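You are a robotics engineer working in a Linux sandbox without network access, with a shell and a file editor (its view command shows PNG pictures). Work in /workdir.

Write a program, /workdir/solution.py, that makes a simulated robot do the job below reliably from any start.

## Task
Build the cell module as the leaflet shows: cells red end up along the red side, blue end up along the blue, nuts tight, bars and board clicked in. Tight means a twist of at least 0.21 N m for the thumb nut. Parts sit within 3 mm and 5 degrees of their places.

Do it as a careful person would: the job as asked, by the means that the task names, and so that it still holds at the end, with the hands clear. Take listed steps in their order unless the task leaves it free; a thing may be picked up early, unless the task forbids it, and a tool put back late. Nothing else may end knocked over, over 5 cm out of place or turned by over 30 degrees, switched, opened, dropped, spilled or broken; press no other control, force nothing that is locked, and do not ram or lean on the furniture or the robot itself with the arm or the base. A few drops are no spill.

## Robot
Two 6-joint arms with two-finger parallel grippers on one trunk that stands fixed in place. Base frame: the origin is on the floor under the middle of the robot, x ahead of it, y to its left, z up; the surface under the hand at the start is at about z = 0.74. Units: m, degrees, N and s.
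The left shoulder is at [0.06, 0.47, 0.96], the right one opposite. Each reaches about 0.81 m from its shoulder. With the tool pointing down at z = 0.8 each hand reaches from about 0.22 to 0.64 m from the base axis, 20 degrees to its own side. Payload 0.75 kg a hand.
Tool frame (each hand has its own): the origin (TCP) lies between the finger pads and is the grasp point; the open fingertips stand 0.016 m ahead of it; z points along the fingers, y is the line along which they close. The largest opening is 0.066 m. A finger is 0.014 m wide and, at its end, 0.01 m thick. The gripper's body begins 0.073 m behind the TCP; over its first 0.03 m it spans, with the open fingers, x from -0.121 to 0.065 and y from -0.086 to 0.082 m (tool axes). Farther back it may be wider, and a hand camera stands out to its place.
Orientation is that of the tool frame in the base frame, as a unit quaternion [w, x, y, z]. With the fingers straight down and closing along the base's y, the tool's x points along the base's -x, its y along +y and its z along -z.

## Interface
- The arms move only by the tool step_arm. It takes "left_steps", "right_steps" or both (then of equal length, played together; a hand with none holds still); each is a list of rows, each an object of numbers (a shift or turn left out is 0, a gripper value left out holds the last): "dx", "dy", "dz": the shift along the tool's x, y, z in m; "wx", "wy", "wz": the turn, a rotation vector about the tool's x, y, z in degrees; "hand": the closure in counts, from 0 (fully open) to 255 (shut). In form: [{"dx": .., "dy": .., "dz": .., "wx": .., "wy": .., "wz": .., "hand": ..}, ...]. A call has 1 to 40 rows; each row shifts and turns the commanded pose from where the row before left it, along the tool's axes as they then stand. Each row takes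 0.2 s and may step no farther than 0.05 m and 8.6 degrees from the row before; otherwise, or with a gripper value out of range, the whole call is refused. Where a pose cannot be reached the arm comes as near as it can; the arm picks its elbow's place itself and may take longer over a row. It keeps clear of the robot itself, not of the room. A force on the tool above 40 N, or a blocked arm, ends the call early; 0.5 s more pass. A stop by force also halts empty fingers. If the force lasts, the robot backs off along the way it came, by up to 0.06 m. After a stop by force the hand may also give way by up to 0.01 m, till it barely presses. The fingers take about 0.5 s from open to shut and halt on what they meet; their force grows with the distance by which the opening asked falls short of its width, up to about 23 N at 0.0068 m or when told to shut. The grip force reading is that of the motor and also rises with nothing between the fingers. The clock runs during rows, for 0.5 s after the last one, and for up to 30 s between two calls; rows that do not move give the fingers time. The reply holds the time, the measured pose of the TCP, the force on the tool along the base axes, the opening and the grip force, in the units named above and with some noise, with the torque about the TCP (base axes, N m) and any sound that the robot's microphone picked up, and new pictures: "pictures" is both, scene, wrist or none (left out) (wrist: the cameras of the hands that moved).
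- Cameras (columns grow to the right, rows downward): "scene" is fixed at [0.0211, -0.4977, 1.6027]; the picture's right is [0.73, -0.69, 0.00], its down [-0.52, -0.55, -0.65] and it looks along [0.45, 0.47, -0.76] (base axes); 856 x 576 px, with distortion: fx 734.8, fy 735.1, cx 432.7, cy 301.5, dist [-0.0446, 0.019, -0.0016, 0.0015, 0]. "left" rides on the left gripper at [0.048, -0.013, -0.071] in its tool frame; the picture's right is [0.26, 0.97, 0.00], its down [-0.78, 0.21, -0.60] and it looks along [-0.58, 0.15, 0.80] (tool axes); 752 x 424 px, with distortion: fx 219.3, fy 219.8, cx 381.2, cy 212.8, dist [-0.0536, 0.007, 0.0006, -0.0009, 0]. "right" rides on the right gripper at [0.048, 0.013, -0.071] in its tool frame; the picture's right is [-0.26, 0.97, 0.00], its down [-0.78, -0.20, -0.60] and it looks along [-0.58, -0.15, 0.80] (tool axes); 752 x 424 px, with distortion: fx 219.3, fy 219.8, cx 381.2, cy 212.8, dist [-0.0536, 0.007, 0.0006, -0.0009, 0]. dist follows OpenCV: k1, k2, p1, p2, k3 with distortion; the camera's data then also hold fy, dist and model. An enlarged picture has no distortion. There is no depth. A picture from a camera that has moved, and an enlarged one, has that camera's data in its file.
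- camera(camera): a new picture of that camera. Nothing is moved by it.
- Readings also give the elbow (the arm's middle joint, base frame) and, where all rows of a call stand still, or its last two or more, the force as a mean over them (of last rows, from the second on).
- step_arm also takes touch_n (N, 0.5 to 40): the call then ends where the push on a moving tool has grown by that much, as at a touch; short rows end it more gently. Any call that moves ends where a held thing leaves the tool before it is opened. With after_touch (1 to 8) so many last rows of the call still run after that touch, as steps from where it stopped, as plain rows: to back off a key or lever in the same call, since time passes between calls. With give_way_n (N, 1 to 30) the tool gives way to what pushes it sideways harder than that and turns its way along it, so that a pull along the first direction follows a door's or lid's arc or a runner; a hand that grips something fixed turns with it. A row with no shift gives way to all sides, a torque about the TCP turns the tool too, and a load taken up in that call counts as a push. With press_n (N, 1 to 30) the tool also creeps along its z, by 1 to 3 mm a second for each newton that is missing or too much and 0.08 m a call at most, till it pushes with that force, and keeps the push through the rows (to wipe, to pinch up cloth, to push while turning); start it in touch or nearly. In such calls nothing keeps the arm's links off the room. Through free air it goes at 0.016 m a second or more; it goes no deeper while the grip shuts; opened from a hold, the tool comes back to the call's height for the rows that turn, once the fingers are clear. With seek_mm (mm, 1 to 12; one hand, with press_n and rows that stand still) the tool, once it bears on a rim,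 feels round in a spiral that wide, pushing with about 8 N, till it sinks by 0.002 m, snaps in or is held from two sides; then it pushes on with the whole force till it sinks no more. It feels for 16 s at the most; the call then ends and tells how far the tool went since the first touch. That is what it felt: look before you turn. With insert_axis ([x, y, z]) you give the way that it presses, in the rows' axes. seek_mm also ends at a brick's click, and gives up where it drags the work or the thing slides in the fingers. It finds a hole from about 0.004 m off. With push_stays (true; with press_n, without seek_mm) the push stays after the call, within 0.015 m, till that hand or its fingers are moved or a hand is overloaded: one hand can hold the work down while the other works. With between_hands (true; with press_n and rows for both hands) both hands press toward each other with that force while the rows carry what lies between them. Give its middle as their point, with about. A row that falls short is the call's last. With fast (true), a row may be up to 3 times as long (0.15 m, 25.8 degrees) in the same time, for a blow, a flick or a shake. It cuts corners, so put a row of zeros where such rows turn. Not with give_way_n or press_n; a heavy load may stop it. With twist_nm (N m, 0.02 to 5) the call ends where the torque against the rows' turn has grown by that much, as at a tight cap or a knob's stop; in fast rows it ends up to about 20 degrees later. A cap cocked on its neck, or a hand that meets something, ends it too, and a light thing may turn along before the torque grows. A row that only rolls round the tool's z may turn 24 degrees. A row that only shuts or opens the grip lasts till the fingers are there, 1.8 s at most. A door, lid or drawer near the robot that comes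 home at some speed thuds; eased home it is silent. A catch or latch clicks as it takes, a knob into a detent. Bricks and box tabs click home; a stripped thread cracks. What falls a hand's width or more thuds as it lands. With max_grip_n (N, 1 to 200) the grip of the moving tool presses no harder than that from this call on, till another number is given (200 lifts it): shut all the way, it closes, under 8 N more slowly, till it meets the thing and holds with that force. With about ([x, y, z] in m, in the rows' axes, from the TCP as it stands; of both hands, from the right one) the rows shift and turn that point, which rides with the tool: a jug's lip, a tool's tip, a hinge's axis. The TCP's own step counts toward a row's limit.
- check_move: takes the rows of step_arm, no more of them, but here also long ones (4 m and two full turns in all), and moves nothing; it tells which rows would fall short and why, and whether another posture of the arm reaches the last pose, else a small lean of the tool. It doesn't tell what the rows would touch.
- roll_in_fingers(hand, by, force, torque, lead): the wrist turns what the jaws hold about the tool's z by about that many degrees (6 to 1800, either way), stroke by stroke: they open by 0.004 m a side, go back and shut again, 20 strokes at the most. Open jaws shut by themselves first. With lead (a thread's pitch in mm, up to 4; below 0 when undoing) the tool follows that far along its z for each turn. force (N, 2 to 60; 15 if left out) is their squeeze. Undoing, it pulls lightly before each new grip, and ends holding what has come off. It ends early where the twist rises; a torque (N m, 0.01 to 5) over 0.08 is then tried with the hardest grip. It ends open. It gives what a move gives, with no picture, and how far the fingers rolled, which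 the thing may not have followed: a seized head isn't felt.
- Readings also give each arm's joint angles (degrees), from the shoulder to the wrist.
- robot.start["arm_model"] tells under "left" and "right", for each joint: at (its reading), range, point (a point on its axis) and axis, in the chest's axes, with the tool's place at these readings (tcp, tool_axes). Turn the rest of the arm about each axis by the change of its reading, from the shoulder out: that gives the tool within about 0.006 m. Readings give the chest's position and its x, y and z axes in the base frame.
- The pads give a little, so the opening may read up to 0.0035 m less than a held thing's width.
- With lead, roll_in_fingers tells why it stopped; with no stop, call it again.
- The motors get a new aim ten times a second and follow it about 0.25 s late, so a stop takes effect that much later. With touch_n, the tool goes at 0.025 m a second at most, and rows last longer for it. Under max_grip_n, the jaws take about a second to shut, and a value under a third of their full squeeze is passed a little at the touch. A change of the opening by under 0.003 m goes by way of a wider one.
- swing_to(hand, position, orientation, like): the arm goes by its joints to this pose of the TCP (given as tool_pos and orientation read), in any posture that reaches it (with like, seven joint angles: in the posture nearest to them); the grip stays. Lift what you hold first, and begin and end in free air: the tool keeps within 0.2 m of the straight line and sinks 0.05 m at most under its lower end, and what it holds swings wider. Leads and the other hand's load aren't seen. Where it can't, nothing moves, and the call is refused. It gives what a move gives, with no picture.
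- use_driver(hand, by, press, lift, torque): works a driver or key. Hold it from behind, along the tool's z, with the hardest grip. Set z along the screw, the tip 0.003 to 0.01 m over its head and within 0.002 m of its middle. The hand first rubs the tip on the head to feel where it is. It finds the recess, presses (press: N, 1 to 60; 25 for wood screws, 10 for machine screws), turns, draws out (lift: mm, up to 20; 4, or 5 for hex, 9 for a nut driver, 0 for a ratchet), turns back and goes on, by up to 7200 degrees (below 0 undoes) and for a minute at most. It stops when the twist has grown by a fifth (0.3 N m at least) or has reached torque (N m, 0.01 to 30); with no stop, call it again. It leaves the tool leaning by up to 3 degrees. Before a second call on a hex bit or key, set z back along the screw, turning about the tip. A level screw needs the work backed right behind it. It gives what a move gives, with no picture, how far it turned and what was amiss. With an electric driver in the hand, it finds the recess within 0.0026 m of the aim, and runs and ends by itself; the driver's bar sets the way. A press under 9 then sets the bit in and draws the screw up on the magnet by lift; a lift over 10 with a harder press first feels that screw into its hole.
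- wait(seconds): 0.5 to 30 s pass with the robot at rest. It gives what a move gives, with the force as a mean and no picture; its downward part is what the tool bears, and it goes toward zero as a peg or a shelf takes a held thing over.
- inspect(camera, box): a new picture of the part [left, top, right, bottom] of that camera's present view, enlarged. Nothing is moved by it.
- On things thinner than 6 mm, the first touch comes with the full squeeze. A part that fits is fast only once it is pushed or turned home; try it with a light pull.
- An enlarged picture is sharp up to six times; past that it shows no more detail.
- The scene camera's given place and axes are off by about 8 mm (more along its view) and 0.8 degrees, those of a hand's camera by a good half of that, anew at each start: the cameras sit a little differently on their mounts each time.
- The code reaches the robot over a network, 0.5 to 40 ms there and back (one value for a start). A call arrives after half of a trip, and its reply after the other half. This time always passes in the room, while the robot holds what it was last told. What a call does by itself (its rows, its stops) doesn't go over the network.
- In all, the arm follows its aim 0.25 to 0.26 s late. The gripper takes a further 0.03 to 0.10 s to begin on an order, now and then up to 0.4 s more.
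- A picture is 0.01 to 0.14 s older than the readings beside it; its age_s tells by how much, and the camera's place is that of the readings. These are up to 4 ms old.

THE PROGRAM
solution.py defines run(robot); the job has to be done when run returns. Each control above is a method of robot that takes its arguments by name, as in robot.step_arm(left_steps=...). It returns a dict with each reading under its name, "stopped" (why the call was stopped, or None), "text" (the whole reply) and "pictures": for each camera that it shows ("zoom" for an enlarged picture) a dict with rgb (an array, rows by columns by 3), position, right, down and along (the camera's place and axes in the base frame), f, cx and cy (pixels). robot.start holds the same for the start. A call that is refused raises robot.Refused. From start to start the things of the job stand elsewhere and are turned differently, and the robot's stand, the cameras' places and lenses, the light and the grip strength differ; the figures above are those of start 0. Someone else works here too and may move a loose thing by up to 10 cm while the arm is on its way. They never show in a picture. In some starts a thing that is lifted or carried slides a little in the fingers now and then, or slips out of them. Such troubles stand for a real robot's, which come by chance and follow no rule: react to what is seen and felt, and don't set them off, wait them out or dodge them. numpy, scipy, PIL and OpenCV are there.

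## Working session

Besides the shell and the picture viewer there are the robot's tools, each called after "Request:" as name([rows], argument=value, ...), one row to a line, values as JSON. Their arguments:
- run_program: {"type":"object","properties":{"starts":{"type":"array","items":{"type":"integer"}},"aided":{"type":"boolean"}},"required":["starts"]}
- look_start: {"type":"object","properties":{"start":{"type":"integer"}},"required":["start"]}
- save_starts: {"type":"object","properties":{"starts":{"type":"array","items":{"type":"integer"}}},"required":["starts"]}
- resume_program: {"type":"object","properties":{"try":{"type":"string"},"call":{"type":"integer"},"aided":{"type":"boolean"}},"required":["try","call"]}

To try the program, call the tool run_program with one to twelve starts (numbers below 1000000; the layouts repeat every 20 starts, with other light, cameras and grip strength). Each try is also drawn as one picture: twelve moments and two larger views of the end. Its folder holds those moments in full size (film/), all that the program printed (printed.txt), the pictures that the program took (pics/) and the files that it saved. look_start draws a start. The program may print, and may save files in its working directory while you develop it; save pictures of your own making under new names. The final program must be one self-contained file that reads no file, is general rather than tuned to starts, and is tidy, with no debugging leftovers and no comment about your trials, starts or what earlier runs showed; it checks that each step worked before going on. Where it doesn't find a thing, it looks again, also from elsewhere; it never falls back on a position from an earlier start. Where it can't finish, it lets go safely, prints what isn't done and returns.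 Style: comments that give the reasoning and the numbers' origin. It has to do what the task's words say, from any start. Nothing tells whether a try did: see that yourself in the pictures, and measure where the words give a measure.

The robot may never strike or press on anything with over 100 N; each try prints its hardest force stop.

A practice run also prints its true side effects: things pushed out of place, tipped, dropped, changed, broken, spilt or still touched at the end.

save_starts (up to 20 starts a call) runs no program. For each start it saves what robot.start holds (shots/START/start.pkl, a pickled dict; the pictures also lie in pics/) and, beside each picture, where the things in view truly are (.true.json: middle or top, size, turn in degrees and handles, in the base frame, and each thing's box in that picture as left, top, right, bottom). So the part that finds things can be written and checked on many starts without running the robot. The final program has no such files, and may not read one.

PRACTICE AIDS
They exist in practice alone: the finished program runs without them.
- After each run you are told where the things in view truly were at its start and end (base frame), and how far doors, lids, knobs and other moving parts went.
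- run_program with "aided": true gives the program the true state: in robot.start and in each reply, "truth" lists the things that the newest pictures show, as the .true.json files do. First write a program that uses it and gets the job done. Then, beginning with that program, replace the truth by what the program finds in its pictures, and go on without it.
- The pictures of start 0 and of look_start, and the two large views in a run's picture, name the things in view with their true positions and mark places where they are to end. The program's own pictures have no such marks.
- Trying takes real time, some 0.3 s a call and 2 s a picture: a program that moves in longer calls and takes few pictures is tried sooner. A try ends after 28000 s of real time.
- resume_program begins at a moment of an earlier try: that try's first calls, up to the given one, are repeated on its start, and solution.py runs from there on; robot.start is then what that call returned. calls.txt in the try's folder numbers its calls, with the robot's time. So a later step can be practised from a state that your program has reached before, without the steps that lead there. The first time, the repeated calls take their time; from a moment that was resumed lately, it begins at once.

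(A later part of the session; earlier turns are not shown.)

```bash
cd /workdir && sed -n 1,560p final.py
```

```text
"""Builds the cell module with two arms, guided by their hand cameras.

The arms read their own poses some millimetres and degrees wrong, while the parts fit with about half a
millimetre of play. So everything is placed by sight:

- Each part is a small model of boxes and cylinders, whose edges are fitted to the pictures.
- One Kalman filter (Map) holds the poses of all parts together with the errors of both arms, so that
  each picture places the parts and calibrates the arm as well.
- A planner picks hand, grasp and route for each part: straight to its seat, by way of the table where
  one grasp can't serve both ends, or from hand to hand where the part has to be turned over.
- Job follows the leaflet: strip, cells red end up, cells blue end up, top, nuts, bars, board. Each step
  is checked by sight, by the jaws' opening, by the wrist's twist or by the catches' snap, and is done
  again if it failed. A part that was moved or has fallen is searched for.

Poses are 4 x 4 matrices in the base frame, in metres and radians unless mm or degrees are named.
A "nudge" is a small shift and turn as a vector of six, and a "doubt" is the covariance of a nudge.
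"""
import functools
import itertools
import re

import cv2
import numpy as np
from scipy.spatial.transform import Rotation

# The pictures are small, and the room's clock runs by processor time, so more threads would only cost.
cv2.setNumThreads(1)
MM = 1e-3
DEG = np.pi / 180
# The height of the work surface, as the task gives it.
TABLE = 0.74
EYE = np.eye(3)
UP = EYE[2]
inv = np.linalg.inv
norm = np.linalg.norm


# ---------------------------------------------------------------- poses

def turn(vector):
    return cv2.Rodrigues(np.asarray(vector, float))[0]


def turn_of(matrix):
    return Rotation.from_matrix(matrix).as_rotvec()


def rx(a):
    return turn([a, 0, 0])


def ry(a):
    return turn([0, a, 0])


def rz(a):
    return turn([0, 0, a])


def pose(rotation=EYE, place=(0, 0, 0)):
    m = np.eye(4)
    m[:3, :3], m[:3, 3] = rotation, place
    return m


def shift(x=0.0, y=0.0, z=0.0):
    return pose(EYE, (x, y, z))


def apply(m, points):
    return np.asarray(points) @ m[:3, :3].T + m[:3, 3]


def nudged(m, d):
    """Pose m shifted by d[:3] and turned by d[3:] about its own origin, in the outer axes."""
    return pose(turn(d[3:]) @ m[:3, :3], m[:3, 3] + d[:3])


def gap(a, b):
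    """The nudge that takes pose b to pose a."""
    return np.r_[a[:3, 3] - b[:3, 3], turn_of(a[:3, :3] @ b[:3, :3].T)]


def first(entry):
    return entry[0]


def unit(v):
    return v / np.maximum(norm(v, axis=-1, keepdims=True), 1e-12)


def spread(*sigmas):
    """The doubt with these standard deviations."""
    return np.diag(np.square(sigmas))


def root(covariance):
    values, vectors = np.linalg.eigh(covariance)
    return vectors * np.sqrt(np.maximum(values, 0))


def carry(lever):
    """Takes a nudge of a rigid body about one point to the same nudge about a point lever away."""
    m = np.eye(6)
    m[:3, 3:] = np.cross(EYE, lever).T
    return m


def both(rotation):
    """Takes both halves of a nudge to other axes."""
    return np.kron(np.eye(2), rotation)


# ---------------------------------------------------------------- shapes of the parts

WOOD, RED, BLUE, GOLD, GREEN, PAD, BLACK, SLATE, GREY, METAL, WHITE, COPPER, DOT, HIDDEN, BORE = range(15)


class Shape:
    """A part as boxes (colour, x0, x1, y0, y1, z0, z1), upright cylinders (colour, x, y, r, z0, z1)
    and bores (x, y, r, z0, z1) through them, all given in mm, with its origin under its middle."""

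    def __init__(self, boxes=(), cylinders=(), bores=()):
        boxes = np.array(boxes, float).reshape(-1, 7)
        cylinders = np.array(cylinders, float).reshape(-1, 6)
        self.colours = np.r_[boxes[:, 0], cylinders[:, 0]].astype(int)
        self.low = np.minimum(boxes[:, 1::2], boxes[:, 2::2]) * MM
        self.high = np.maximum(boxes[:, 1::2], boxes[:, 2::2]) * MM
        self.cylinders = cylinders[:, 1:] * MM
        self.bores = np.array(bores, float).reshape(-1, 5) * MM
        self.points, self.tangents, self.tints = self._edges()
        self.skin = self.edges_from((1, 0.3, 0))[0]
        self.middle = (self.points.min(0) + self.points.max(0)) / 2
        self.radius = norm(self.points - self.middle, axis=1).max() + MM

    def _edges(self):
        """Points some 3 mm apart on all edges, with their tangents and their pieces' colours."""
        points, tangents, tints = [], [], []
        for low, high, colour in zip(self.low, self.high, self.colours):
            for axis in range(3):
                n = int(np.clip((high[axis] - low[axis]) / (3 * MM), 2, 24))
                for ends in itertools.product((low, high), repeat=2):
                    p = np.empty((n, 3))
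                    p[:, axis] = low[axis] + (high[axis] - low[axis]) * (np.arange(n) + 0.5) / n
                    for k in (0, 1):
                        p[:, (axis + 1 + k) % 3] = ends[k][(axis + 1 + k) % 3]
                    points.append(p)
                    tangents.append(np.tile(EYE[axis], (n, 1)))
                    tints += [colour] * n
        colours = [*self.colours[len(self.low):], *[METAL] * len(self.bores)]
        for (x, y, r, z0, z1), colour in zip(np.r_[self.cylinders, self.bores], colours):
            a = np.linspace(0, 2 * np.pi, 28 if r > 8 * MM else 12, endpoint=False) + 0.1
            for z in (z0, z1) if z1 - z0 > 0.5 * MM else (z1,):
                points.append(np.c_[x + r * np.cos(a), y + r * np.sin(a), z + 0 * a])
                tangents.append(np.c_[-np.sin(a), np.cos(a), 0 * a])
                tints += [colour] * len(a)
        return np.concatenate(points), np.concatenate(tangents), np.array(tints)

    def edges_from(self, eye):
        """Points and tangents on the fixed edges and on the cylinders' outlines as seen from eye."""
        points, tangents = [self.points], [self.tangents]
        for x, y, r, z0, z1 in self.cylinders:
            away = np.hypot(eye[0] - x, eye[1] - y)
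            n = int((z1 - z0) / (2.5 * MM))
            if n and away > 1.05 * r:
                z = z0 + (z1 - z0) * (np.arange(n) + 0.5) / n
                for side in (-1, 1):
                    a = np.arctan2(eye[1] - y, eye[0] - x) + side * np.arccos(r / away)
                    points.append(np.c_[x + r * np.cos(a) + 0 * z, y + r * np.sin(a) + 0 * z, z])
                    tangents.append(np.tile(UP, (n, 1)))
        return np.concatenate(points), np.concatenate(tangents)

    @staticmethod
    def _span_in_cylinders(rows, eye, rays):
        ox, oy = eye[0] - rows[:, 0], eye[1] - rows[:, 1]
        a = rays[:, :1] ** 2 + rays[:, 1:2] ** 2
        b = rays[:, :1] * ox + rays[:, 1:2] * oy
        root = np.sqrt(np.maximum(b * b - a * (ox * ox + oy * oy - rows[:, 2] ** 2), 0))
        t0, t1 = (rows[:, 3] - eye[2]) / rays[:, 2:], (rows[:, 4] - eye[2]) / rays[:, 2:]
        return (np.maximum((-b - root) / a, np.minimum(t0, t1)),
                np.minimum((-b + root) / a, np.maximum(t0, t1)))

    def cast(self, eye, rays):
        """Distance (inf for a miss) and colour of the first surface along each unit ray."""
        rays = np.where(np.abs(rays) < 1e-7, 1e-7, rays)
        enter, leave = self._span_in_cylinders(self.cylinders, eye, rays)
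        if len(self.low):
            t0, t1 = (self.low - eye) / rays[:, None], (self.high - eye) / rays[:, None]
            enter = np.c_[np.minimum(t0, t1).max(2), enter]
            leave = np.c_[np.maximum(t0, t1).min(2), leave]
        for start, end in zip(*(t.T for t in self._span_in_cylinders(self.bores, eye, rays))):
            k = np.flatnonzero(end > start)
            inside = (enter[k] > start[k, None] - 1e-6) & (enter[k] < end[k, None])
            enter[k] = np.where(inside, end[k, None], enter[k])
        enter[(enter > leave - 1e-7) | (enter < 0)] = np.inf
        nearest = enter.argmin(1)
        return enter[np.arange(len(rays)), nearest], self.colours[nearest]

    def distance(self, points):
        """How far each point lies outside the part (bores count as solid)."""
        p = points[:, None]
        c = self.cylinders
        to_boxes = norm(np.maximum(np.maximum(self.low - p, p - self.high), 0), axis=2)
        to_cylinders = np.hypot(np.maximum(norm(p[..., :2] - c[:, :2], axis=2) - c[:, 2], 0),
                                np.maximum(np.maximum(c[:, 3] - p[..., 2], p[..., 2] - c[:, 4]), 0))
        return np.c_[to_boxes, to_cylinders].min(1)


SIDES = (-1, 1)
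POLES = ((-1, RED), (1, BLUE))
# In mm from the module's middle: the cells' sockets, the studs and the bars' frames; and the spacing of
# the dots on the strip's back.
SOCKETS_X, SOCKETS_Y, STUDS_X, FRAMES_Y, DOT_PITCH = (-39, -13, 13, 39), 24, 70, 27.5, 13.33


def bar_shape(colour):
    """Upright faces of copper mirror what is near: the bar's sole the table, and its post the knob."""
    return Shape([(WOOD, -50, 50, -7, 7, 0, 3), (colour, -50, 50, -7, 7, 3, 10.3)],
                 [(colour, 0, 0, 6.4, 10.3, 24.8), (HIDDEN, 0, 0, 2.9, 24.8, 30.5), (COPPER, 0, 0, 2.9, 30.5, 30.6)])


# All sizes are measured on enlarged pictures of the parts. The holders have their red side at -y.
SHAPES = {
    "holder": Shape(
        [(METAL, -85, 85, -45, 45, 0, 5.7)]
        + [(BLACK, -52, 52, s * 10.4, s * 38, 5.7, 18.8) for s in SIDES]
        + [(BLACK, s * 50.5, s * 56, -10.4, 10.4, 5.7, 18.8) for s in SIDES]
        + [(c, -52, 52, s * 38, s * 44.5, 5.7, 18.8) for s, c in POLES],
        [(METAL, s * STUDS_X, 0, 3.9, 5.7, 96) for s in SIDES],
        [(x, s * SOCKETS_Y, 11, 5.7, 18.8) for s in SIDES for x in SOCKETS_X]),
    "top": Shape(
        [(WHITE, -57.6, 57.6, -38.8, 38.8, 8, 12.9), (HIDDEN, -52, 52, -37.3, 37.3, 0, 8),
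         (WHITE, -82, 82, -14, 14, 8, 12.9), (WHITE, -25, 25, -6.8, 6.8, 12.9, 31.6),
         (HIDDEN, -20.8, 20.8, -2.2, 2.2, 31.6, 31.7)]
        + [(c, -53.4, 53.4, s * y, s * (y + 3), 12.9, 17.7) for s, c in POLES for y in (17, 35)]
        + [(c, t * 50.4, t * 53.4, s * 20, s * 35, 12.9, 17.7) for s, c in POLES for t in SIDES],
        [], [(s * STUDS_X, 0, 4.5, 8, 12.9) for s in SIDES]),
    "rack": Shape([(SLATE, -100, 100, -55, 55, 0, 21.7)], [],
                  [(x, s * 27.5, 11.7, 5, 21.7) for x in (-75, -25, 25, 75) for s in SIDES]),
    # An A3 card; it is known by the plan of the module that is printed at its lower right.
    "leaflet": Shape(
        [(HIDDEN, -210, 210, 0, 299, -3, 0), (WHITE, 12, 186, 4, 84, 0, 0.05), (GREY, 34, 164, 10, 77, 0, 0.1),
         (RED, 60, 138.5, 11, 30, 0, 0.2), (BLUE, 60, 138.5, 57, 76, 0, 0.2)],
        [(GOLD, x, 43.5, 12, 0, 0.2) for x in (46.8, 151.8)]),
    # The strip's bevels and upright faces mirror what is near: the pads, and lower down the table.
    "strip": Shape(
        [(WOOD, -50, 50, -10, 10, 0, 18), (HIDDEN, -50, 50, -10, 10, 18, 43), (METAL, -49, 49, -9, 9, 43, 44)]
        + [(PAD, -48, 48, s * 10, s * 12.4, 18, 39.8) for s in SIDES],
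        [(DOT, i * DOT_PITCH, 0, 3.4, 44, 44.1) for i in range(-3, 4)]),
    "red bar": bar_shape(RED),
    "blue bar": bar_shape(BLUE),
    "board": Shape([(GREEN, -20, 20, -2, 2, 0, 35.3), (HIDDEN, -8, 8, -3.6, 3.6, 17.5, 30.5)]),
    "stand": Shape([(SLATE, -34, 34, -20, 20, 0, 4.9)]
                   + [(SLATE, -26, 26, s * 2.5, s * 8, 4.9, 15) for s in SIDES]
                   + [(SLATE, s * 20.5, s * 26, -2.5, 2.5, 4.9, 15) for s in SIDES]),
    "nut": Shape([], [(GOLD, 0, 0, 15.2, 5.4, 18.4), (GOLD, 0, 0, 8.6, 0, 5.4),
                      (BORE, 0, 0, 4.4, 18.4, 18.5), (BORE, 0, 0, 4.4, -0.1, 0)]),
    "cell": Shape([], [(BLUE, 0, 0, 10.35, 0.3, 13.2), (GREY, 0, 0, 10.35, 13.2, 56.5), (RED, 0, 0, 10.35, 56.5, 69.7),
                       (METAL, 0, 0, 4.6, 69.7, 69.8), (METAL, 0, 0, 7, 0.2, 0.3)]),
}
# From nearby, a cell's bare chamfers show as well.
CLOSE_UPS = {"cell": Shape([], [
    (BLUE, 0, 0, 10.45, 1, 13.2), (GREY, 0, 0, 10.45, 13.2, 56.5), (RED, 0, 0, 10.45, 56.5, 69),
    (GREY, 0, 0, 10.4, 0.8, 69.2), (GREY, 0, 0, 9.85, 0.3, 69.7),
    (BLUE, 0, 0, 9.2, 0, 0.3), (GREY, 0, 0, 7, -0.1, 0), (RED, 0, 0, 9.2, 69.7, 70), (GREY, 0, 0, 4.6, 70, 70.1)])}
# A face that lies upwards shows its own colours. The board's chip and the strip's band of bare metal
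# tell their two edges apart; the strip's edges are those of its pad, whatever the metal round it mirrors.
FALLEN = {
    "board": Shape([(GREEN, -20, 20, -2, 2, 0, 35.3), (SLATE, -8, 8, -3.6, 3.6, 17.5, 30.5),
                    (HIDDEN, -17.5, 17.5, -2.1, 2.1, -0.1, 8)]),
    "strip": Shape([(WOOD, -50, 50, -10, 10, 0, 44), (HIDDEN, -49, 49, -10.1, 10.1, 0.5, 13),
                    (METAL, -46, 46, -10.2, 10.2, 1.5, 12.5)]
                   + [(PAD, -48, 48, s * 10, s * 12, 16, 40) for s in SIDES]),
}
# Rows of like features also fit one place along.
PITCHES = {"strip": DOT_PITCH * MM}
LONG = ("holder", "top", "strip", "red bar", "blue bar")
COUNTS = {kind: {"cell": 8, "nut": 2}.get(kind, 1) for kind in SHAPES}
ROUND = ("cell", "nut")
HOUSINGS = ("rack", "stand")
CARRIED = ("strip", "cell", "top", "nut", "red bar", "blue bar", "board")
CELL_LENGTH = 70 * MM
RACK_FLOOR = 5 * MM
# Stand-ins for the room behind a part that is held up, and for the rack or stand round a part's foot.
BACKDROP = Shape([(GREY, -900, 900, -900, 900, 0, 1)])
COLLAR = Shape([(SLATE, -30, 30, -15, 15, 0, 15)])


def shape_of(kind, where):
    return FALLEN[kind] if kind in FALLEN and abs(where[2, 1]) > 0.6 else SHAPES[kind]


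def lying(rotation, height):
    return pose(rotation, (0, 0, height * MM))


# The ways a part can rest on the table, the one in which it is laid out first, each with the colour
# that gives it away and a point (mm, in the part's frame) where that colour shows from above.
RESTS = {
    "leaflet": [(lying(rx(60 * DEG), 2), BLUE, (99, 66, 0))],
    "holder": [(shift(), RED, (0, -41, 19))],
    "top": [(shift(), RED, (0, -36, 18))],
    "rack": [(shift(), SLATE, (0, 0, 22))],
    "strip": [(shift(), PAD, (0, 11, 36)), (lying(rx(90 * DEG), 12), PAD, (0, 12, 28))],
    "red bar": [(shift(), RED, (25, 0, 10)), (lying(rx(90 * DEG), 7), RED, (25, 7, 7))],
    "blue bar": [(shift(), BLUE, (25, 0, 10)), (lying(rx(90 * DEG), 7), BLUE, (25, 7, 7))],
    "board": [(lying(EYE, 6), GREEN, (14, 0, 33)), (lying(rx(90 * DEG), 3.5), GREEN, (14, 2, 18))],
    "nut": [(shift(), GOLD, (0, 0, 18)), (lying(rx(180 * DEG), 18.5), GOLD, (0, 0, 5)),
            (lying(rx(90 * DEG), 15.2), GOLD, (0, 14, 12))],
    "cell": [(shift(), RED, (0, 0, 68)), (lying(rx(180 * DEG), 70), BLUE, (0, 0, 2)),
             (lying(rx(90 * DEG), 10.5), RED, (0, 8, 63))],
}


# ---------------------------------------------------------------- pictures

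# Each colour as a mean and a spread of (log red/green, log blue/green, log brightness), all taken
# against the bare table in the same picture, which cancels exposure and colour cast. The means are
# measured on the parts; the spreads cover their lit and shaded faces.
LOOKS = np.array([
    [0.00, 0.00, -0.12, 0.03, 0.035, 0.24],   # WOOD
    [0.82, 0.05, -0.58, 0.25, 0.10, 0.38],    # RED
    [-0.35, 0.56, -0.60, 0.16, 0.13, 0.38],   # BLUE
    [0.11, -0.58, -0.28, 0.10, 0.16, 0.40],   # GOLD
    [-0.61, -0.33, -1.10, 0.16, 0.16, 0.35],  # GREEN
    [-0.25, 0.25, -0.48, 0.06, 0.07, 0.28],   # PAD
    [-0.04, 0.14, -1.35, 0.09, 0.11, 0.38],   # BLACK
    [-0.05, 0.15, -0.80, 0.06, 0.07, 0.32],   # SLATE
    [-0.05, 0.14, -0.72, 0.06, 0.07, 0.36],   # GREY
    [-0.06, 0.13, 0.02, 0.06, 0.07, 0.35],    # METAL
    [-0.05, 0.10, 0.08, 0.05, 0.05, 0.20],    # WHITE
    [0.32, -0.18, -0.50, 0.18, 0.16, 0.40],   # COPPER
    [-0.04, 0.13, -0.85, 0.08, 0.10, 0.30],   # DOT
    [0.00, 0.00, 0.00, 1.00, 1.00, 1.00],     # HIDDEN: shaded recesses, never matched
    [0.25, -0.80, -1.35, 0.12, 0.35, 0.38],   # BORE: the hole in a nut, matched at its rim alone
], np.float32)
_CONTRAST = norm((LOOKS[:, None, :3] - LOOKS[:, :3]) / np.hypot(LOOKS[:, None, 3:], LOOKS[:, 3:]), axis=2)
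# An edge can be found only between colours that lie more than their spreads apart.
DISTINCT = _CONTRAST > 1.3
DISTINCT[HIDDEN] = DISTINCT[:, HIDDEN] = False


def features(rgb):
    """The 0.06 keeps the grain of dark pixels from passing for colour; log(1.06) puts the table at zero."""
    logs = np.log(np.maximum(rgb, 0) + 0.06)
    return np.stack([logs[..., 0] - logs[..., 1], logs[..., 2] - logs[..., 1],
                     np.log(np.maximum(rgb.mean(-1), 0) + 0.06) - 0.058], -1)


def unlikeness(feats, colours):
    look = LOOKS[colours]
    return np.square((feats - look[..., :3]) / look[..., 3:]).sum(-1)


def likeness(feats, colours):
    """1 for a pixel that looks just like the colour, 0.5 at about three spreads from it."""
    return 1 / (1 + np.square(unlikeness(feats, colours) / 9))


class View:
    """An enlarged picture, which has no distortion, from where the map has the hand's camera."""

    def __init__(self, picture, camera):
        self.camera, self.pose = camera, camera.pose
        self.f, self.centre = picture["f"], np.array([picture["cx"], picture["cy"]])
        self.rgb = np.asarray(picture["rgb"])
        self.size = np.array(self.rgb.shape[1::-1])
        self.free = np.ones(self.rgb.shape[:2], np.uint8)
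        self.wood = np.ones(3, np.float32)
        self.maps, self.backdrop = {}, []

    @property
    def eye(self):
        return self.pose[:3, 3]

    def depth(self, points):
        return (points - self.eye) @ self.pose[:3, 2]

    def scale(self, point):
        """Pixels to the metre at this point."""
        return self.f / max(self.depth(point), 0.03)

    def project(self, points):
        local = (np.asarray(points) - self.eye) @ self.pose[:3, :3]
        return self.centre + self.f * local[..., :2] / np.maximum(local[..., 2:], 5 * MM)

    def rays(self, pixels):
        flat = (np.asarray(pixels) - self.centre) / self.f
        return unit(np.concatenate([flat, np.ones(flat.shape[:-1] + (1,))], -1) @ self.pose[:3, :3].T)

    def onto(self, pixels, height):
        rays = self.rays(pixels)
        return self.eye + rays * (height - self.eye[2]) / np.minimum(rays[..., 2:], -1e-3)

    def shows(self, pixels):
        at = np.clip(np.rint(pixels), 0, self.size - 1).astype(int)
        inside = ((pixels > 2) & (pixels < self.size - 3)).all(-1)
        return inside & (self.free[at[..., 1], at[..., 0]] > 0)

    def sees(self, points):
        return self.shows(self.project(points)) & (self.depth(points) > 0.02)

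    def colours(self, pixels):
        """Colours at a 2-D array of pixels, relative to the table's."""
        at = np.ascontiguousarray(pixels, np.float32)
        return cv2.remap(self.rgb, at, None, cv2.INTER_LINEAR, borderMode=cv2.BORDER_REPLICATE) / self.wood

    def rate(self, points, colours, blur):
        """How much the picture, blurred by so many pixels, has these colours at these points.
        What it doesn't show counts as undecided."""
        if not self.maps:
            small = cv2.resize(self.rgb, None, fx=0.5, fy=0.5, interpolation=cv2.INTER_AREA)
            feats = features(small / self.wood)
            off = np.stack([unlikeness(feats, c) for c in range(HIDDEN)], -1)
            maps = np.exp((off.min(-1, keepdims=True) - off) / 8) / (1 + np.square(off / 12))
            maps[cv2.resize(self.free, small.shape[1::-1], interpolation=cv2.INTER_NEAREST) == 0] = 0.3
            maps[[0, -1]] = maps[:, [0, -1]] = 0.3
            self.maps[0] = maps
        level = int(np.clip(np.rint(np.log2(max(blur, 1))), 0, 3))
        if level not in self.maps:
            widened = cv2.dilate(self.maps[0], cv2.getStructuringElement(cv2.MORPH_ELLIPSE, (2 * level + 1,) * 2))
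            self.maps[level] = cv2.GaussianBlur(widened, (0, 0), 2 ** level / 2.5)
        maps = self.maps[level]
        at = np.clip(self.project(points) / 2 + 0.25, 0, np.array(maps.shape[1::-1]) - 1).astype(np.int32)
        return maps[at[..., 1], at[..., 0], colours]

    def mask(self, points, where=True):
        """Rule out the pixels behind the convex hull of these points, or some of them."""
        pixels, hull = np.clip(self.project(points), -2e4, 2e4), np.zeros_like(self.free)
        cv2.fillConvexPoly(hull, cv2.convexHull(np.rint(pixels).astype(np.int32)), 1)
        self.free[(hull > 0) & where] = 0

    def balance(self, fallback):
        """Take the table's colour from the pixels that look at the work area and are as warm as light wood
        under any colour cast; their brighter part leaves out the shadows."""
        grid = np.stack(np.meshgrid(*(np.arange(4, n - 4, 6) for n in self.size)), -1).reshape(-1, 2)
        spot = self.onto(grid, TABLE)
        keep = self.shows(grid) & (np.abs(spot[:, :2] - [0.46, 0]) < [0.24, 0.58]).all(1)
        rgb = self.rgb[grid[keep, 1], grid[keep, 0]].astype(np.float32) + 1
        red, blue = rgb[:, 0] / rgb[:, 1], rgb[:, 2] / rgb[:, 1]
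        rgb = rgb[(red > 0.98) & (red < 1.3) & (blue > 0.65) & (blue < 0.96) & (rgb[:, 1] > 70)]
        enough = len(rgb) > 150
        self.wood = np.median(rgb[rgb[:, 1] >= np.percentile(rgb[:, 1], 40)], 0) if enough else fallback
        return self.wood


class Solid:
    """A shape at a pose."""

    def __init__(self, shape, where):
        self.shape, self.pose = shape, where

    @property
    def middle(self):
        return apply(self.pose, self.shape.middle)

    def distance(self, points):
        return self.shape.distance(apply(inv(self.pose), points))


def first_hits(solids, eye, rays):
    """Distance and colour of what each ray meets first; the table is taken to lie behind all."""
    depth, colour = np.full(len(rays), np.inf), np.full(len(rays), WOOD)
    for solid in solids:
        to = solid.middle - eye
        k = np.flatnonzero(np.square(rays @ to) > to @ to - solid.shape.radius ** 2)
        if len(k):
            d, c = solid.shape.cast(apply(inv(solid.pose), eye), rays[k] @ solid.pose[:3, :3])
            nearer = d < depth[k]
            depth[k[nearer]], colour[k[nearer]] = d[nearer], c[nearer]
    return depth, colour


class Outline:
    """The visible edges of one solid that have a clearly different colour on either side."""

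    def __init__(self, view, solid, others):
        self.view, self.solid = view, solid
        points, tangents = solid.shape.edges_from(apply(inv(solid.pose), view.eye))
        world = apply(solid.pose, points)
        # Faces seen at a grazing angle mirror the table, so edges that run away from the eye are left out.
        facing = np.abs((unit(world - view.eye) @ solid.pose[:3, :3] * tangents).sum(1)) < 0.93
        k = np.flatnonzero(view.sees(world) & facing)
        depth = first_hits([solid] + others, view.eye, unit(world[k] - view.eye))[0]
        k = k[depth > norm(world[k] - view.eye, axis=1) - 0.6 * MM]
        pixels = view.project(world[k])
        along = unit(view.project(world[k] + 0.1 * MM * tangents[k] @ solid.pose[:3, :3].T) - pixels)
        normals = np.c_[along[:, 1], -along[:, 0]]
        probes = pixels[:, None] + np.array([-2.6, -0.5, 0.5, 2.6])[:, None] * normals[:, None]
        seen = first_hits([solid] + others, view.eye, view.rays(probes.reshape(-1, 2)))[1].reshape(-1, 4)
        good = (seen[:, 0] == seen[:, 1]) & (seen[:, 2] == seen[:, 3]) & DISTINCT[seen[:, 1], seen[:, 2]]
        self.points, self.normals, self.colours = points[k[good]], normals[good], seen[good, 1:3]
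        self.found, self.weights = pixels[good], np.zeros(good.sum())
        self.crosswise = np.abs(tangents[k[good], 0]) < 0.5

    def match(self, reach):
        """Seek each edge along its normal, up to reach pixels from where it should lie."""
        view = self.view
        pixels = view.project(apply(self.solid.pose, self.points))
        steps = np.arange(-reach - 3, reach + 4)
        line = pixels[:, None] + steps[:, None] * self.normals[:, None]
        along = self.normals[:, None, ::-1] * [0.7, -0.7]
        rgb = (view.colours(line + along) + view.colours(line - along)) / 2
        before, after = features((rgb[:, :-6] + rgb[:, 1:-5]) / 2), features((rgb[:, 5:-1] + rgb[:, 6:]) / 2)
        a, b = self.colours[:, :1], self.colours[:, 1:]
        # What should be table may as well be floor, shadow or an arm, so it need not look like wood.
        fits = (np.maximum(likeness(before, a), 0.4 * (a == WOOD))
                * np.maximum(likeness(after, b), 0.4 * (b == WOOD)))
        scale = np.hypot(LOOKS[a, 3:], LOOKS[b, 3:])
        wanted = (LOOKS[b, :3] - LOOKS[a, :3]) / scale
        change = ((after - before) / scale * wanted).sum(-1) / np.square(wanted).sum(-1)
        steep = norm(rgb[:, 4:-2] - rgb[:, 2:-4], axis=2)
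        score = fits * np.clip(change / 0.7, 0, 1) * np.minimum(steep / 0.12, 1) * view.shows(line[:, 3:-3])
        best = (score * (1 + 0.3 * np.sqrt(steep)) / (1 + 0.5 * np.square(steps[3:-3] / reach))).argmax(1)
        rows = np.arange(len(pixels))
        near = rgb[rows[:, None], best[:, None] + np.arange(7)]
        slope = np.square(np.maximum((np.diff(near, axis=1) * (near[:, 5:6] - near[:, 1:2])).sum(-1), 0))
        offset = steps[best] + slope @ (np.arange(6) + 0.5) / (slope.sum(1) + 1e-12)
        self.found = pixels + offset[:, None] * self.normals
        self.weights = np.where(score[rows, best] > 0.2, score[rows, best], 0)

    def misses(self):
        """Pixel error of each edge, with its derivatives by a nudge of the solid."""
        view = self.view
        world = apply(self.solid.pose, self.points)
        pixels = view.project(world)
        slant = ((pixels - view.centre) * self.normals).sum(1)
        grad = np.c_[view.f * self.normals, -slant] @ view.pose[:3, :3].T / view.depth(world)[:, None]
        return (((self.found - pixels) * self.normals).sum(1),
                np.c_[grad, np.cross(world - self.solid.pose[:3, 3], grad)])

    def agreement(self, which=slice(None)):
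        """The share of the edges that were found within 1.5 pixels or about half a millimetre."""
        if not len(self.points):
            return 0.0
        near = max(1.5, 0.55 * MM * self.view.scale(apply(self.solid.pose, self.points.mean(0))))
        return np.mean(((self.weights > 0) & (np.abs(self.misses()[0]) < near))[which])


# Twice as many edge points as a pose has unknowns.
FEWEST_EDGES = 12


def fit(view, solid, doubt, others, outline_type=Outline, guess=None):
    """Move the solid within its doubt till its edges lie on the picture's.

    Returns the outline, and the picture's evidence on the nudge from the solid's first pose as an
    information matrix and vector."""
    home, basis = solid.pose, root(doubt)
    if guess is not None:
        x = np.linalg.lstsq(basis, gap(guess, home), rcond=None)[0]
    else:
        x = align(view, solid, basis, others) if outline_type is Outline else np.zeros(6)
    solid.pose = nudged(home, basis @ x)
    # The search narrows from round to round; the fingers have no rough search before it, so they start wider.
    for reach in (8, 4, 3, 2) if outline_type is Outline else (40, 25, 14, 8, 4, 3, 2):
        if reach in (40, 8, 3):
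            outline = outline_type(view, solid, others)
        if len(outline.points) < FEWEST_EDGES:
            return outline, np.zeros((6, 6)), np.zeros(6)
```

```bash
cd /workdir && grep -n -E "#(84[89]|85[0-3]) " runs/031_start237/spy.txt | cut -c1-600; grep -h -B1 -A3 "passed its limit" runs/02[1-9]_*/spy.txt runs/03*_*/spy.txt | cut -c1-150 | head -90
```

```text
801:  #848 t=1218 step_arm r 8  [0.3667, -0.2372, 0.804] F [1.3, 0.9, 4.8] w 0.0259 
802:  #850 t=1220 step_arm r 5  [0.3661, -0.2372, 0.7764] F [1.3, 1.1, 5.0] w 0.0259 
803:  #851 t=1221 step_arm r 3  [0.3666, -0.2375, 0.7681] F [0.7, 0.7, 6.3] w 0.0259 
804:  #852 t=1222 step_arm r 1  [0.3668, -0.2376, 0.7683] F [2.2, 1.9, -1.0] w 0.0145 stops so far: 1, the hardest at 40 N / stopped in row 1 (right hand): the force on the tool passed its limit at 40 N (the readings are from after the stop); the commanded pose is now the measured one
805:  #853 t=1223 step_arm r 5  [0.3688, -0.2365, 0.8078] F [1.0, -0.2, -8.0] w 0.0145 stops so far: 1, the hardest at 40 N
  #199 t=337 step_arm r 5  [0.3386, -0.1687, 0.8851] F [0.6, 0.8, 3.7] w 0.0201 
  #201 t=340 step_arm r 5  [0.3454, -0.1565, 0.8753] F [-0.9, -1.5, 0.3] w 0.0202 stops so far: 1, the hardest at 40 N / stopped in row 5 (right hand)
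  #202 t=340 step_arm r 1  [0.3453, -0.1566, 0.8754] F [-1.6, -0.7, 0.4] w 0.0202 stops so far: 1, the hardest at 40 N
  #203 t=342 step_arm r 5  [0.3471, -0.1535, 0.9641] F [0.7, 2.0, -7.5] w 0.0202 stops so far: 1, the hardest at 40 N
  #204 t=343 step_arm r 2  [0.3367, -0.1725, 0.9548] F [9.2, 9.3, -2.7] w 0.0202 stops so far: 1, the hardest at 40 N
--
      goal 2.0 [0.6 1.1 4.6|0.1 0.1 0.3]
  #231 t=369 step_arm r 1  [0.3375, -0.1782, 0.808] F [-0.6, -0.9, 6.0] w 0.0201 stops so far: 2, the hardest at 40 N / stopped in row 1 (right hand):
  #232 t=370 step_arm r 1  [0.3374, -0.1782, 0.8081] F [-0.5, -1.7, 4.5] w 0.0201 stops so far: 2, the hardest at 40 N
  #233 t=372 step_arm r 9  [0.3349, -0.1757, 0.9541] F [1.2, 1.6, -8.5] w 0.0201 stops so far: 2, the hardest at 40 N
  #234 t=373 step_arm r 1  [0.3321, -0.1721, 0.9522] F [-4.1, -5.5, 0.2] w 0.0201 stops so far: 2, the hardest at 40 N
--
      goal 2.1 [-0.0 1.1 4.8|-0.1 0.1 -0.3]
  #286 t=423 step_arm r 1  [0.3388, -0.1768, 0.808] F [-0.8, -1.9, 4.5] w 0.0205 stops so far: 3, the hardest at 40 N / stopped in row 1 (right hand):
  #287 t=424 step_arm r 1  [0.3388, -0.1768, 0.808] F [-0.6, -1.8, 4.8] w 0.0205 stops so far: 3, the hardest at 40 N
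  #288 t=426 step_arm r 9  [0.3347, -0.1735, 0.952] F [0.5, 0.5, -8.7] w 0.0205 stops so far: 3, the hardest at 40 N
  #289 t=428 step_arm r 1  [0.3351, -0.1726, 0.9515] F [-6.9, -6.6, -2.1] w 0.0205 stops so far: 3, the hardest at 40 N
--
      goal 2.5 [-0.9 0.5 5.1|-0.3 0.4 0.3]
  #342 t=479 step_arm r 1  [0.339, -0.1764, 0.8073] F [-2.1, -2.5, 2.3] w 0.0201 stops so far: 4, the hardest at 40 N / stopped in row 1 (right hand):
  #343 t=479 step_arm r 1  [0.339, -0.1763, 0.8073] F [-1.3, -1.9, 0.0] w 0.0201 stops so far: 4, the hardest at 40 N
  #344 t=482 step_arm r 9  [0.339, -0.1712, 0.9537] F [0.2, 0.6, -7.8] w 0.0201 stops so far: 4, the hardest at 40 N
  #345 t=483 step_arm r 1  [0.3351, -0.1698, 0.9544] F [1.2, 0.4, -8.1] w 0.0201 stops so far: 4, the hardest at 40 N
--
  #1872 t=3248 step_arm r 5  [0.3814, -0.0527, 0.8628] F [2.2, 4.8, 28.1] w 0.0116 
  #1873 t=3250 step_arm r 8  [0.3811, -0.0522, 0.8631] F [-3.9, -6.7, 0.7] w 0.0116 stops so far: 1, the hardest at 40 N / stopped in row 8 (right han
  #1874 t=3251 step_arm r 1  [0.3811, -0.0522, 0.8632] F [-4.0, -5.6, -1.3] w 0.0116 stops so far: 1, the hardest at 40 N
  #1875 t=3252 step_arm r 6  [0.3816, -0.0509, 0.9451] F [0.5, 1.4, -7.0] w 0.0116 stops so far: 1, the hardest at 40 N
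  #1876 t=3261 step_arm r 27  [0.5539, -0.4475, 0.9438] F [19.4, 1.5, -0.1] w 0.0116 stops so far: 1, the hardest at 40 N
--
  #52 t=138 step_arm l 1  [0.5492, 0.1153, 0.7796] F [-1.7, -1.7, 17.9] w 0.0266 
  #53 t=139 step_arm l 1  [0.5495, 0.116, 0.7786] F [-4.5, 4.1, -0.5] w 0.0378 stops so far: 1, the hardest at 40 N / stopped in row 1 (left hand): th
  #54 t=142 step_arm l 11  [0.5475, 0.1214, 0.9487] F [4.5, -3.6, -5.4] w 0.0378 stops so far: 1, the hardest at 40 N
  #55 t=149 step_arm l 33  [0.5401, 0.1303, 0.9546] F [-8.2, 7.4, -1.1] w 0.0659 stops so far: 1, the hardest at 40 N
  #56 t=151 step_arm l 5  [0.5409, 0.1278, 0.8719] F [1.8, -0.5, 3.8] w 0.0659 stops so far: 1, the hardest at 40 N
--
  #787 t=1334 step_arm r 3  [0.3521, -0.2448, 0.7682] F [-1.1, -0.1, 6.5] w 0.0259 
  #788 t=1335 step_arm r 1  [0.3524, -0.2447, 0.7684] F [1.7, 1.7, 2.2] w 0.0117 stops so far: 1, the hardest at 40 N / stopped in row 1 (right hand):
  #789 t=1336 step_arm r 5  [0.3567, -0.2414, 0.8037] F [-0.6, -0.6, -10.0] w 0.0117 stops so far: 1, the hardest at 40 N
  #791 t=1339 step_arm r 1  [0.3598, -0.2386, 0.8099] F [-0.6, -0.1, -7.7] w 0.0001 stops so far: 1, the hardest at 40 N
  #792 t=1340 step_arm r 1  [0.36, -0.2385, 0.8101] F [-0.2, -0.7, -8.9] w 0.0001 stops so far: 1, the hardest at 40 N
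--
  #565 t=1055 step_arm l 9  [0.2393, 0.3049, 0.8031] F [5.1, -6.1, -3.4] w 0.0658 left hand out of reach, approached as far as the arm can: row 1 (row
  #567 t=1057 step_arm l 24  [0.2429, 0.2989, 0.7999] F [7.1, -4.0, -6.5] w 0.0658 stops so far: 1, the hardest at 48 N / stopped in row 3 (left hand)
  #568 t=1058 step_arm l 12  [0.2423, 0.2992, 0.7996] F [2.9, -0.8, -6.4] w 0.0653 left hand out of reach, approached as far as the arm can: row 1 (ro
  #569 t=1058 step_arm l 13  [0.2423, 0.2992, 0.7997] F [2.7, -1.0, -4.4] w 0.0653 left hand out of reach, approached as far as the arm can: row 1 (ro
  #570 t=1059 step_arm l 32  [0.2424, 0.2992, 0.7997] F [2.9, -1.1, -5.0] w 0.0654 left hand out of reach, approached as far as the arm can: row 1 (ro
--
  #34 t=96 step_arm l 8  [0.5173, 0.0404, 0.8148] F [0.9, 0.0, 5.7] w 0.0382 
  #36 t=98 step_arm l 5  [0.5191, 0.039, 0.8061] F [-11.7, 10.1, -2.2] w 0.0382 stops so far: 1, the hardest at 40 N / stopped in row 5 (left hand): t
  #37 t=101 step_arm l 9  [0.5188, 0.0399, 0.9559] F [10.8, -8.9, 1.0] w 0.0382 stops so far: 1, the hardest at 40 N
  #38 t=112 step_arm l 39  [0.2804, 0.4152, 1.0276] F [7.9, -2.7, 5.1] w 0.0382 stops so far: 1, the hardest at 40 N
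  #39 t=120 step_arm r 40  [0.5128, 0.0431, 0.9437] F [-18.0, -17.8, -2.8] w 0.0657 stops so far: 1, the hardest at 40 N
--
  #975 t=1454 step_arm r 3  [0.4088, -0.3515, 0.7679] F [3.0, 0.1, 8.4] w 0.0262 stops so far: 1, the hardest at 40 N
  #976 t=1455 step_arm r 1  [0.4094, -0.3521, 0.768] F [1.2, -0.6, 0.2] w 0.0171 stops so far: 2, the hardest at 40 N / stopped in row 1 (right hand):
  #977 t=1456 step_arm r 1  [0.4084, -0.3514, 0.7682] F [-4.3, -1.7, 0.9] w 0.0262 stops so far: 2, the hardest at 40 N
  #978 t=1458 step_arm r 12  [0.4081, -0.3546, 0.949] F [-0.2, -0.2, -8.3] w 0.0262 stops so far: 2, the hardest at 40 N
  #979 t=1460 step_arm r 4  [0.3771, -0.3589, 0.9896] F [11.9, 2.7, 0.7] w 0.066 stops so far: 2, the hardest at 40 N
--
  #41 t=104 step_arm l 3  [0.6361, 0.0292, 0.7858] F [-5.3, 2.9, 2.8] w 0.0379 
  #42 t=105 step_arm l 3  [0.6395, 0.0272, 0.8056] F [10.5, -8.5, 0.3] w 0.0379 stops so far: 1, the hardest at 40 N / stopped in row 3 (left hand): t
  #43 t=108 step_arm l 10  [0.6404, 0.0264, 0.9731] F [-19.9, 16.3, -2.6] w 0.0379 stops so far: 1, the hardest at 40 N
  #44 t=111 step_arm l 2  [0.6221, 0.0384, 0.9596] F [15.7, -12.5, -1.5] w 0.0661 stops so far: 1, the hardest at 40 N
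  #45 t=112 step_arm l 4  [0.6206, 0.0363, 0.9022] F [12.1, -11.0, 1.4] w 0.0661 stops so far: 1, the hardest at 40 N
--
  #906 t=1356 step_arm r 3  [0.5946, -0.2817, 0.7679] F [5.5, 0.7, 3.8] w 0.0257 
  #907 t=1357 step_arm r 1  [0.5952, -0.2817, 0.7679] F [0.3, 0.9, 0.8] w 0.0116 stops so far: 1, the hardest at 40 N / stopped in row 1 (right hand):
  #908 t=1358 step_arm r 5  [0.5966, -0.2809, 0.804] F [1.6, 0.3, -8.8] w 0.0116 stops so far: 1, the hardest at 40 N
  #910 t=1361 step_arm r 10  [0.5972, -0.2833, 0.9553] F [30.4, 12.2, 3.7] w 0.0116 stops so far: 1, the hardest at 40 N
  #911 t=1365 step_arm r 16  [0.329, -0.034, 0.9531] F [11.1, 17.0, -0.4] w 0.0115 stops so far: 1, the hardest at 40 N
--
  #994 t=1386 step_arm r 5  [0.3297, -0.0296, 0.8549] F [0.8, 2.4, 17.2] w 0.0423 
  #995 t=1387 step_arm r 1  [0.3328, -0.0306, 0.8551] F [-1.3, -0.6, 0.2] w 0.0201 stops so far: 1, the hardest at 40 N / stopped in row 1 (right hand
  #996 t=1388 step_arm r 1  [0.3324, -0.0324, 0.855] F [2.5, 3.5, 0.8] w 0.0422 stops so far: 1, the hardest at 40 N
  #997 t=1389 step_arm r 6  [0.3332, -0.034, 0.9457] F [0.4, 1.8, -6.7] w 0.0422 stops so far: 1, the hardest at 40 N
  #998 t=1393 step_arm r 18  [0.3341, -0.0373, 0.9473] F [11.1, 18.5, 1.4] w 0.0422 stops so far: 1, the hardest at 40 N
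--
  #851 t=1221 step_arm r 3  [0.3666, -0.2375, 0.7681] F [0.7, 0.7, 6.3] w 0.0259 
  #852 t=1222 step_arm r 1  [0.3668, -0.2376, 0.7683] F [2.2, 1.9, -1.0] w 0.0145 stops so far: 1, the hardest at 40 N / stopped in row 1 (right hand)
  #853 t=1223 step_arm r 5  [0.3688, -0.2365, 0.8078] F [1.0, -0.2, -8.0] w 0.0145 stops so far: 1, the hardest at 40 N
  #855 t=1227 step_arm r 9  [0.3682, -0.239, 0.958] F [1.4, 1.0, -8.2] w 0.0145 stops so far: 1, the hardest at 40 N
  #856 t=1229 step_arm r 7  [0.3247, -0.1363, 0.9543] F [-6.9, -9.6, -2.5] w 0.0145 stops so far: 1, the hardest at 40 N
```

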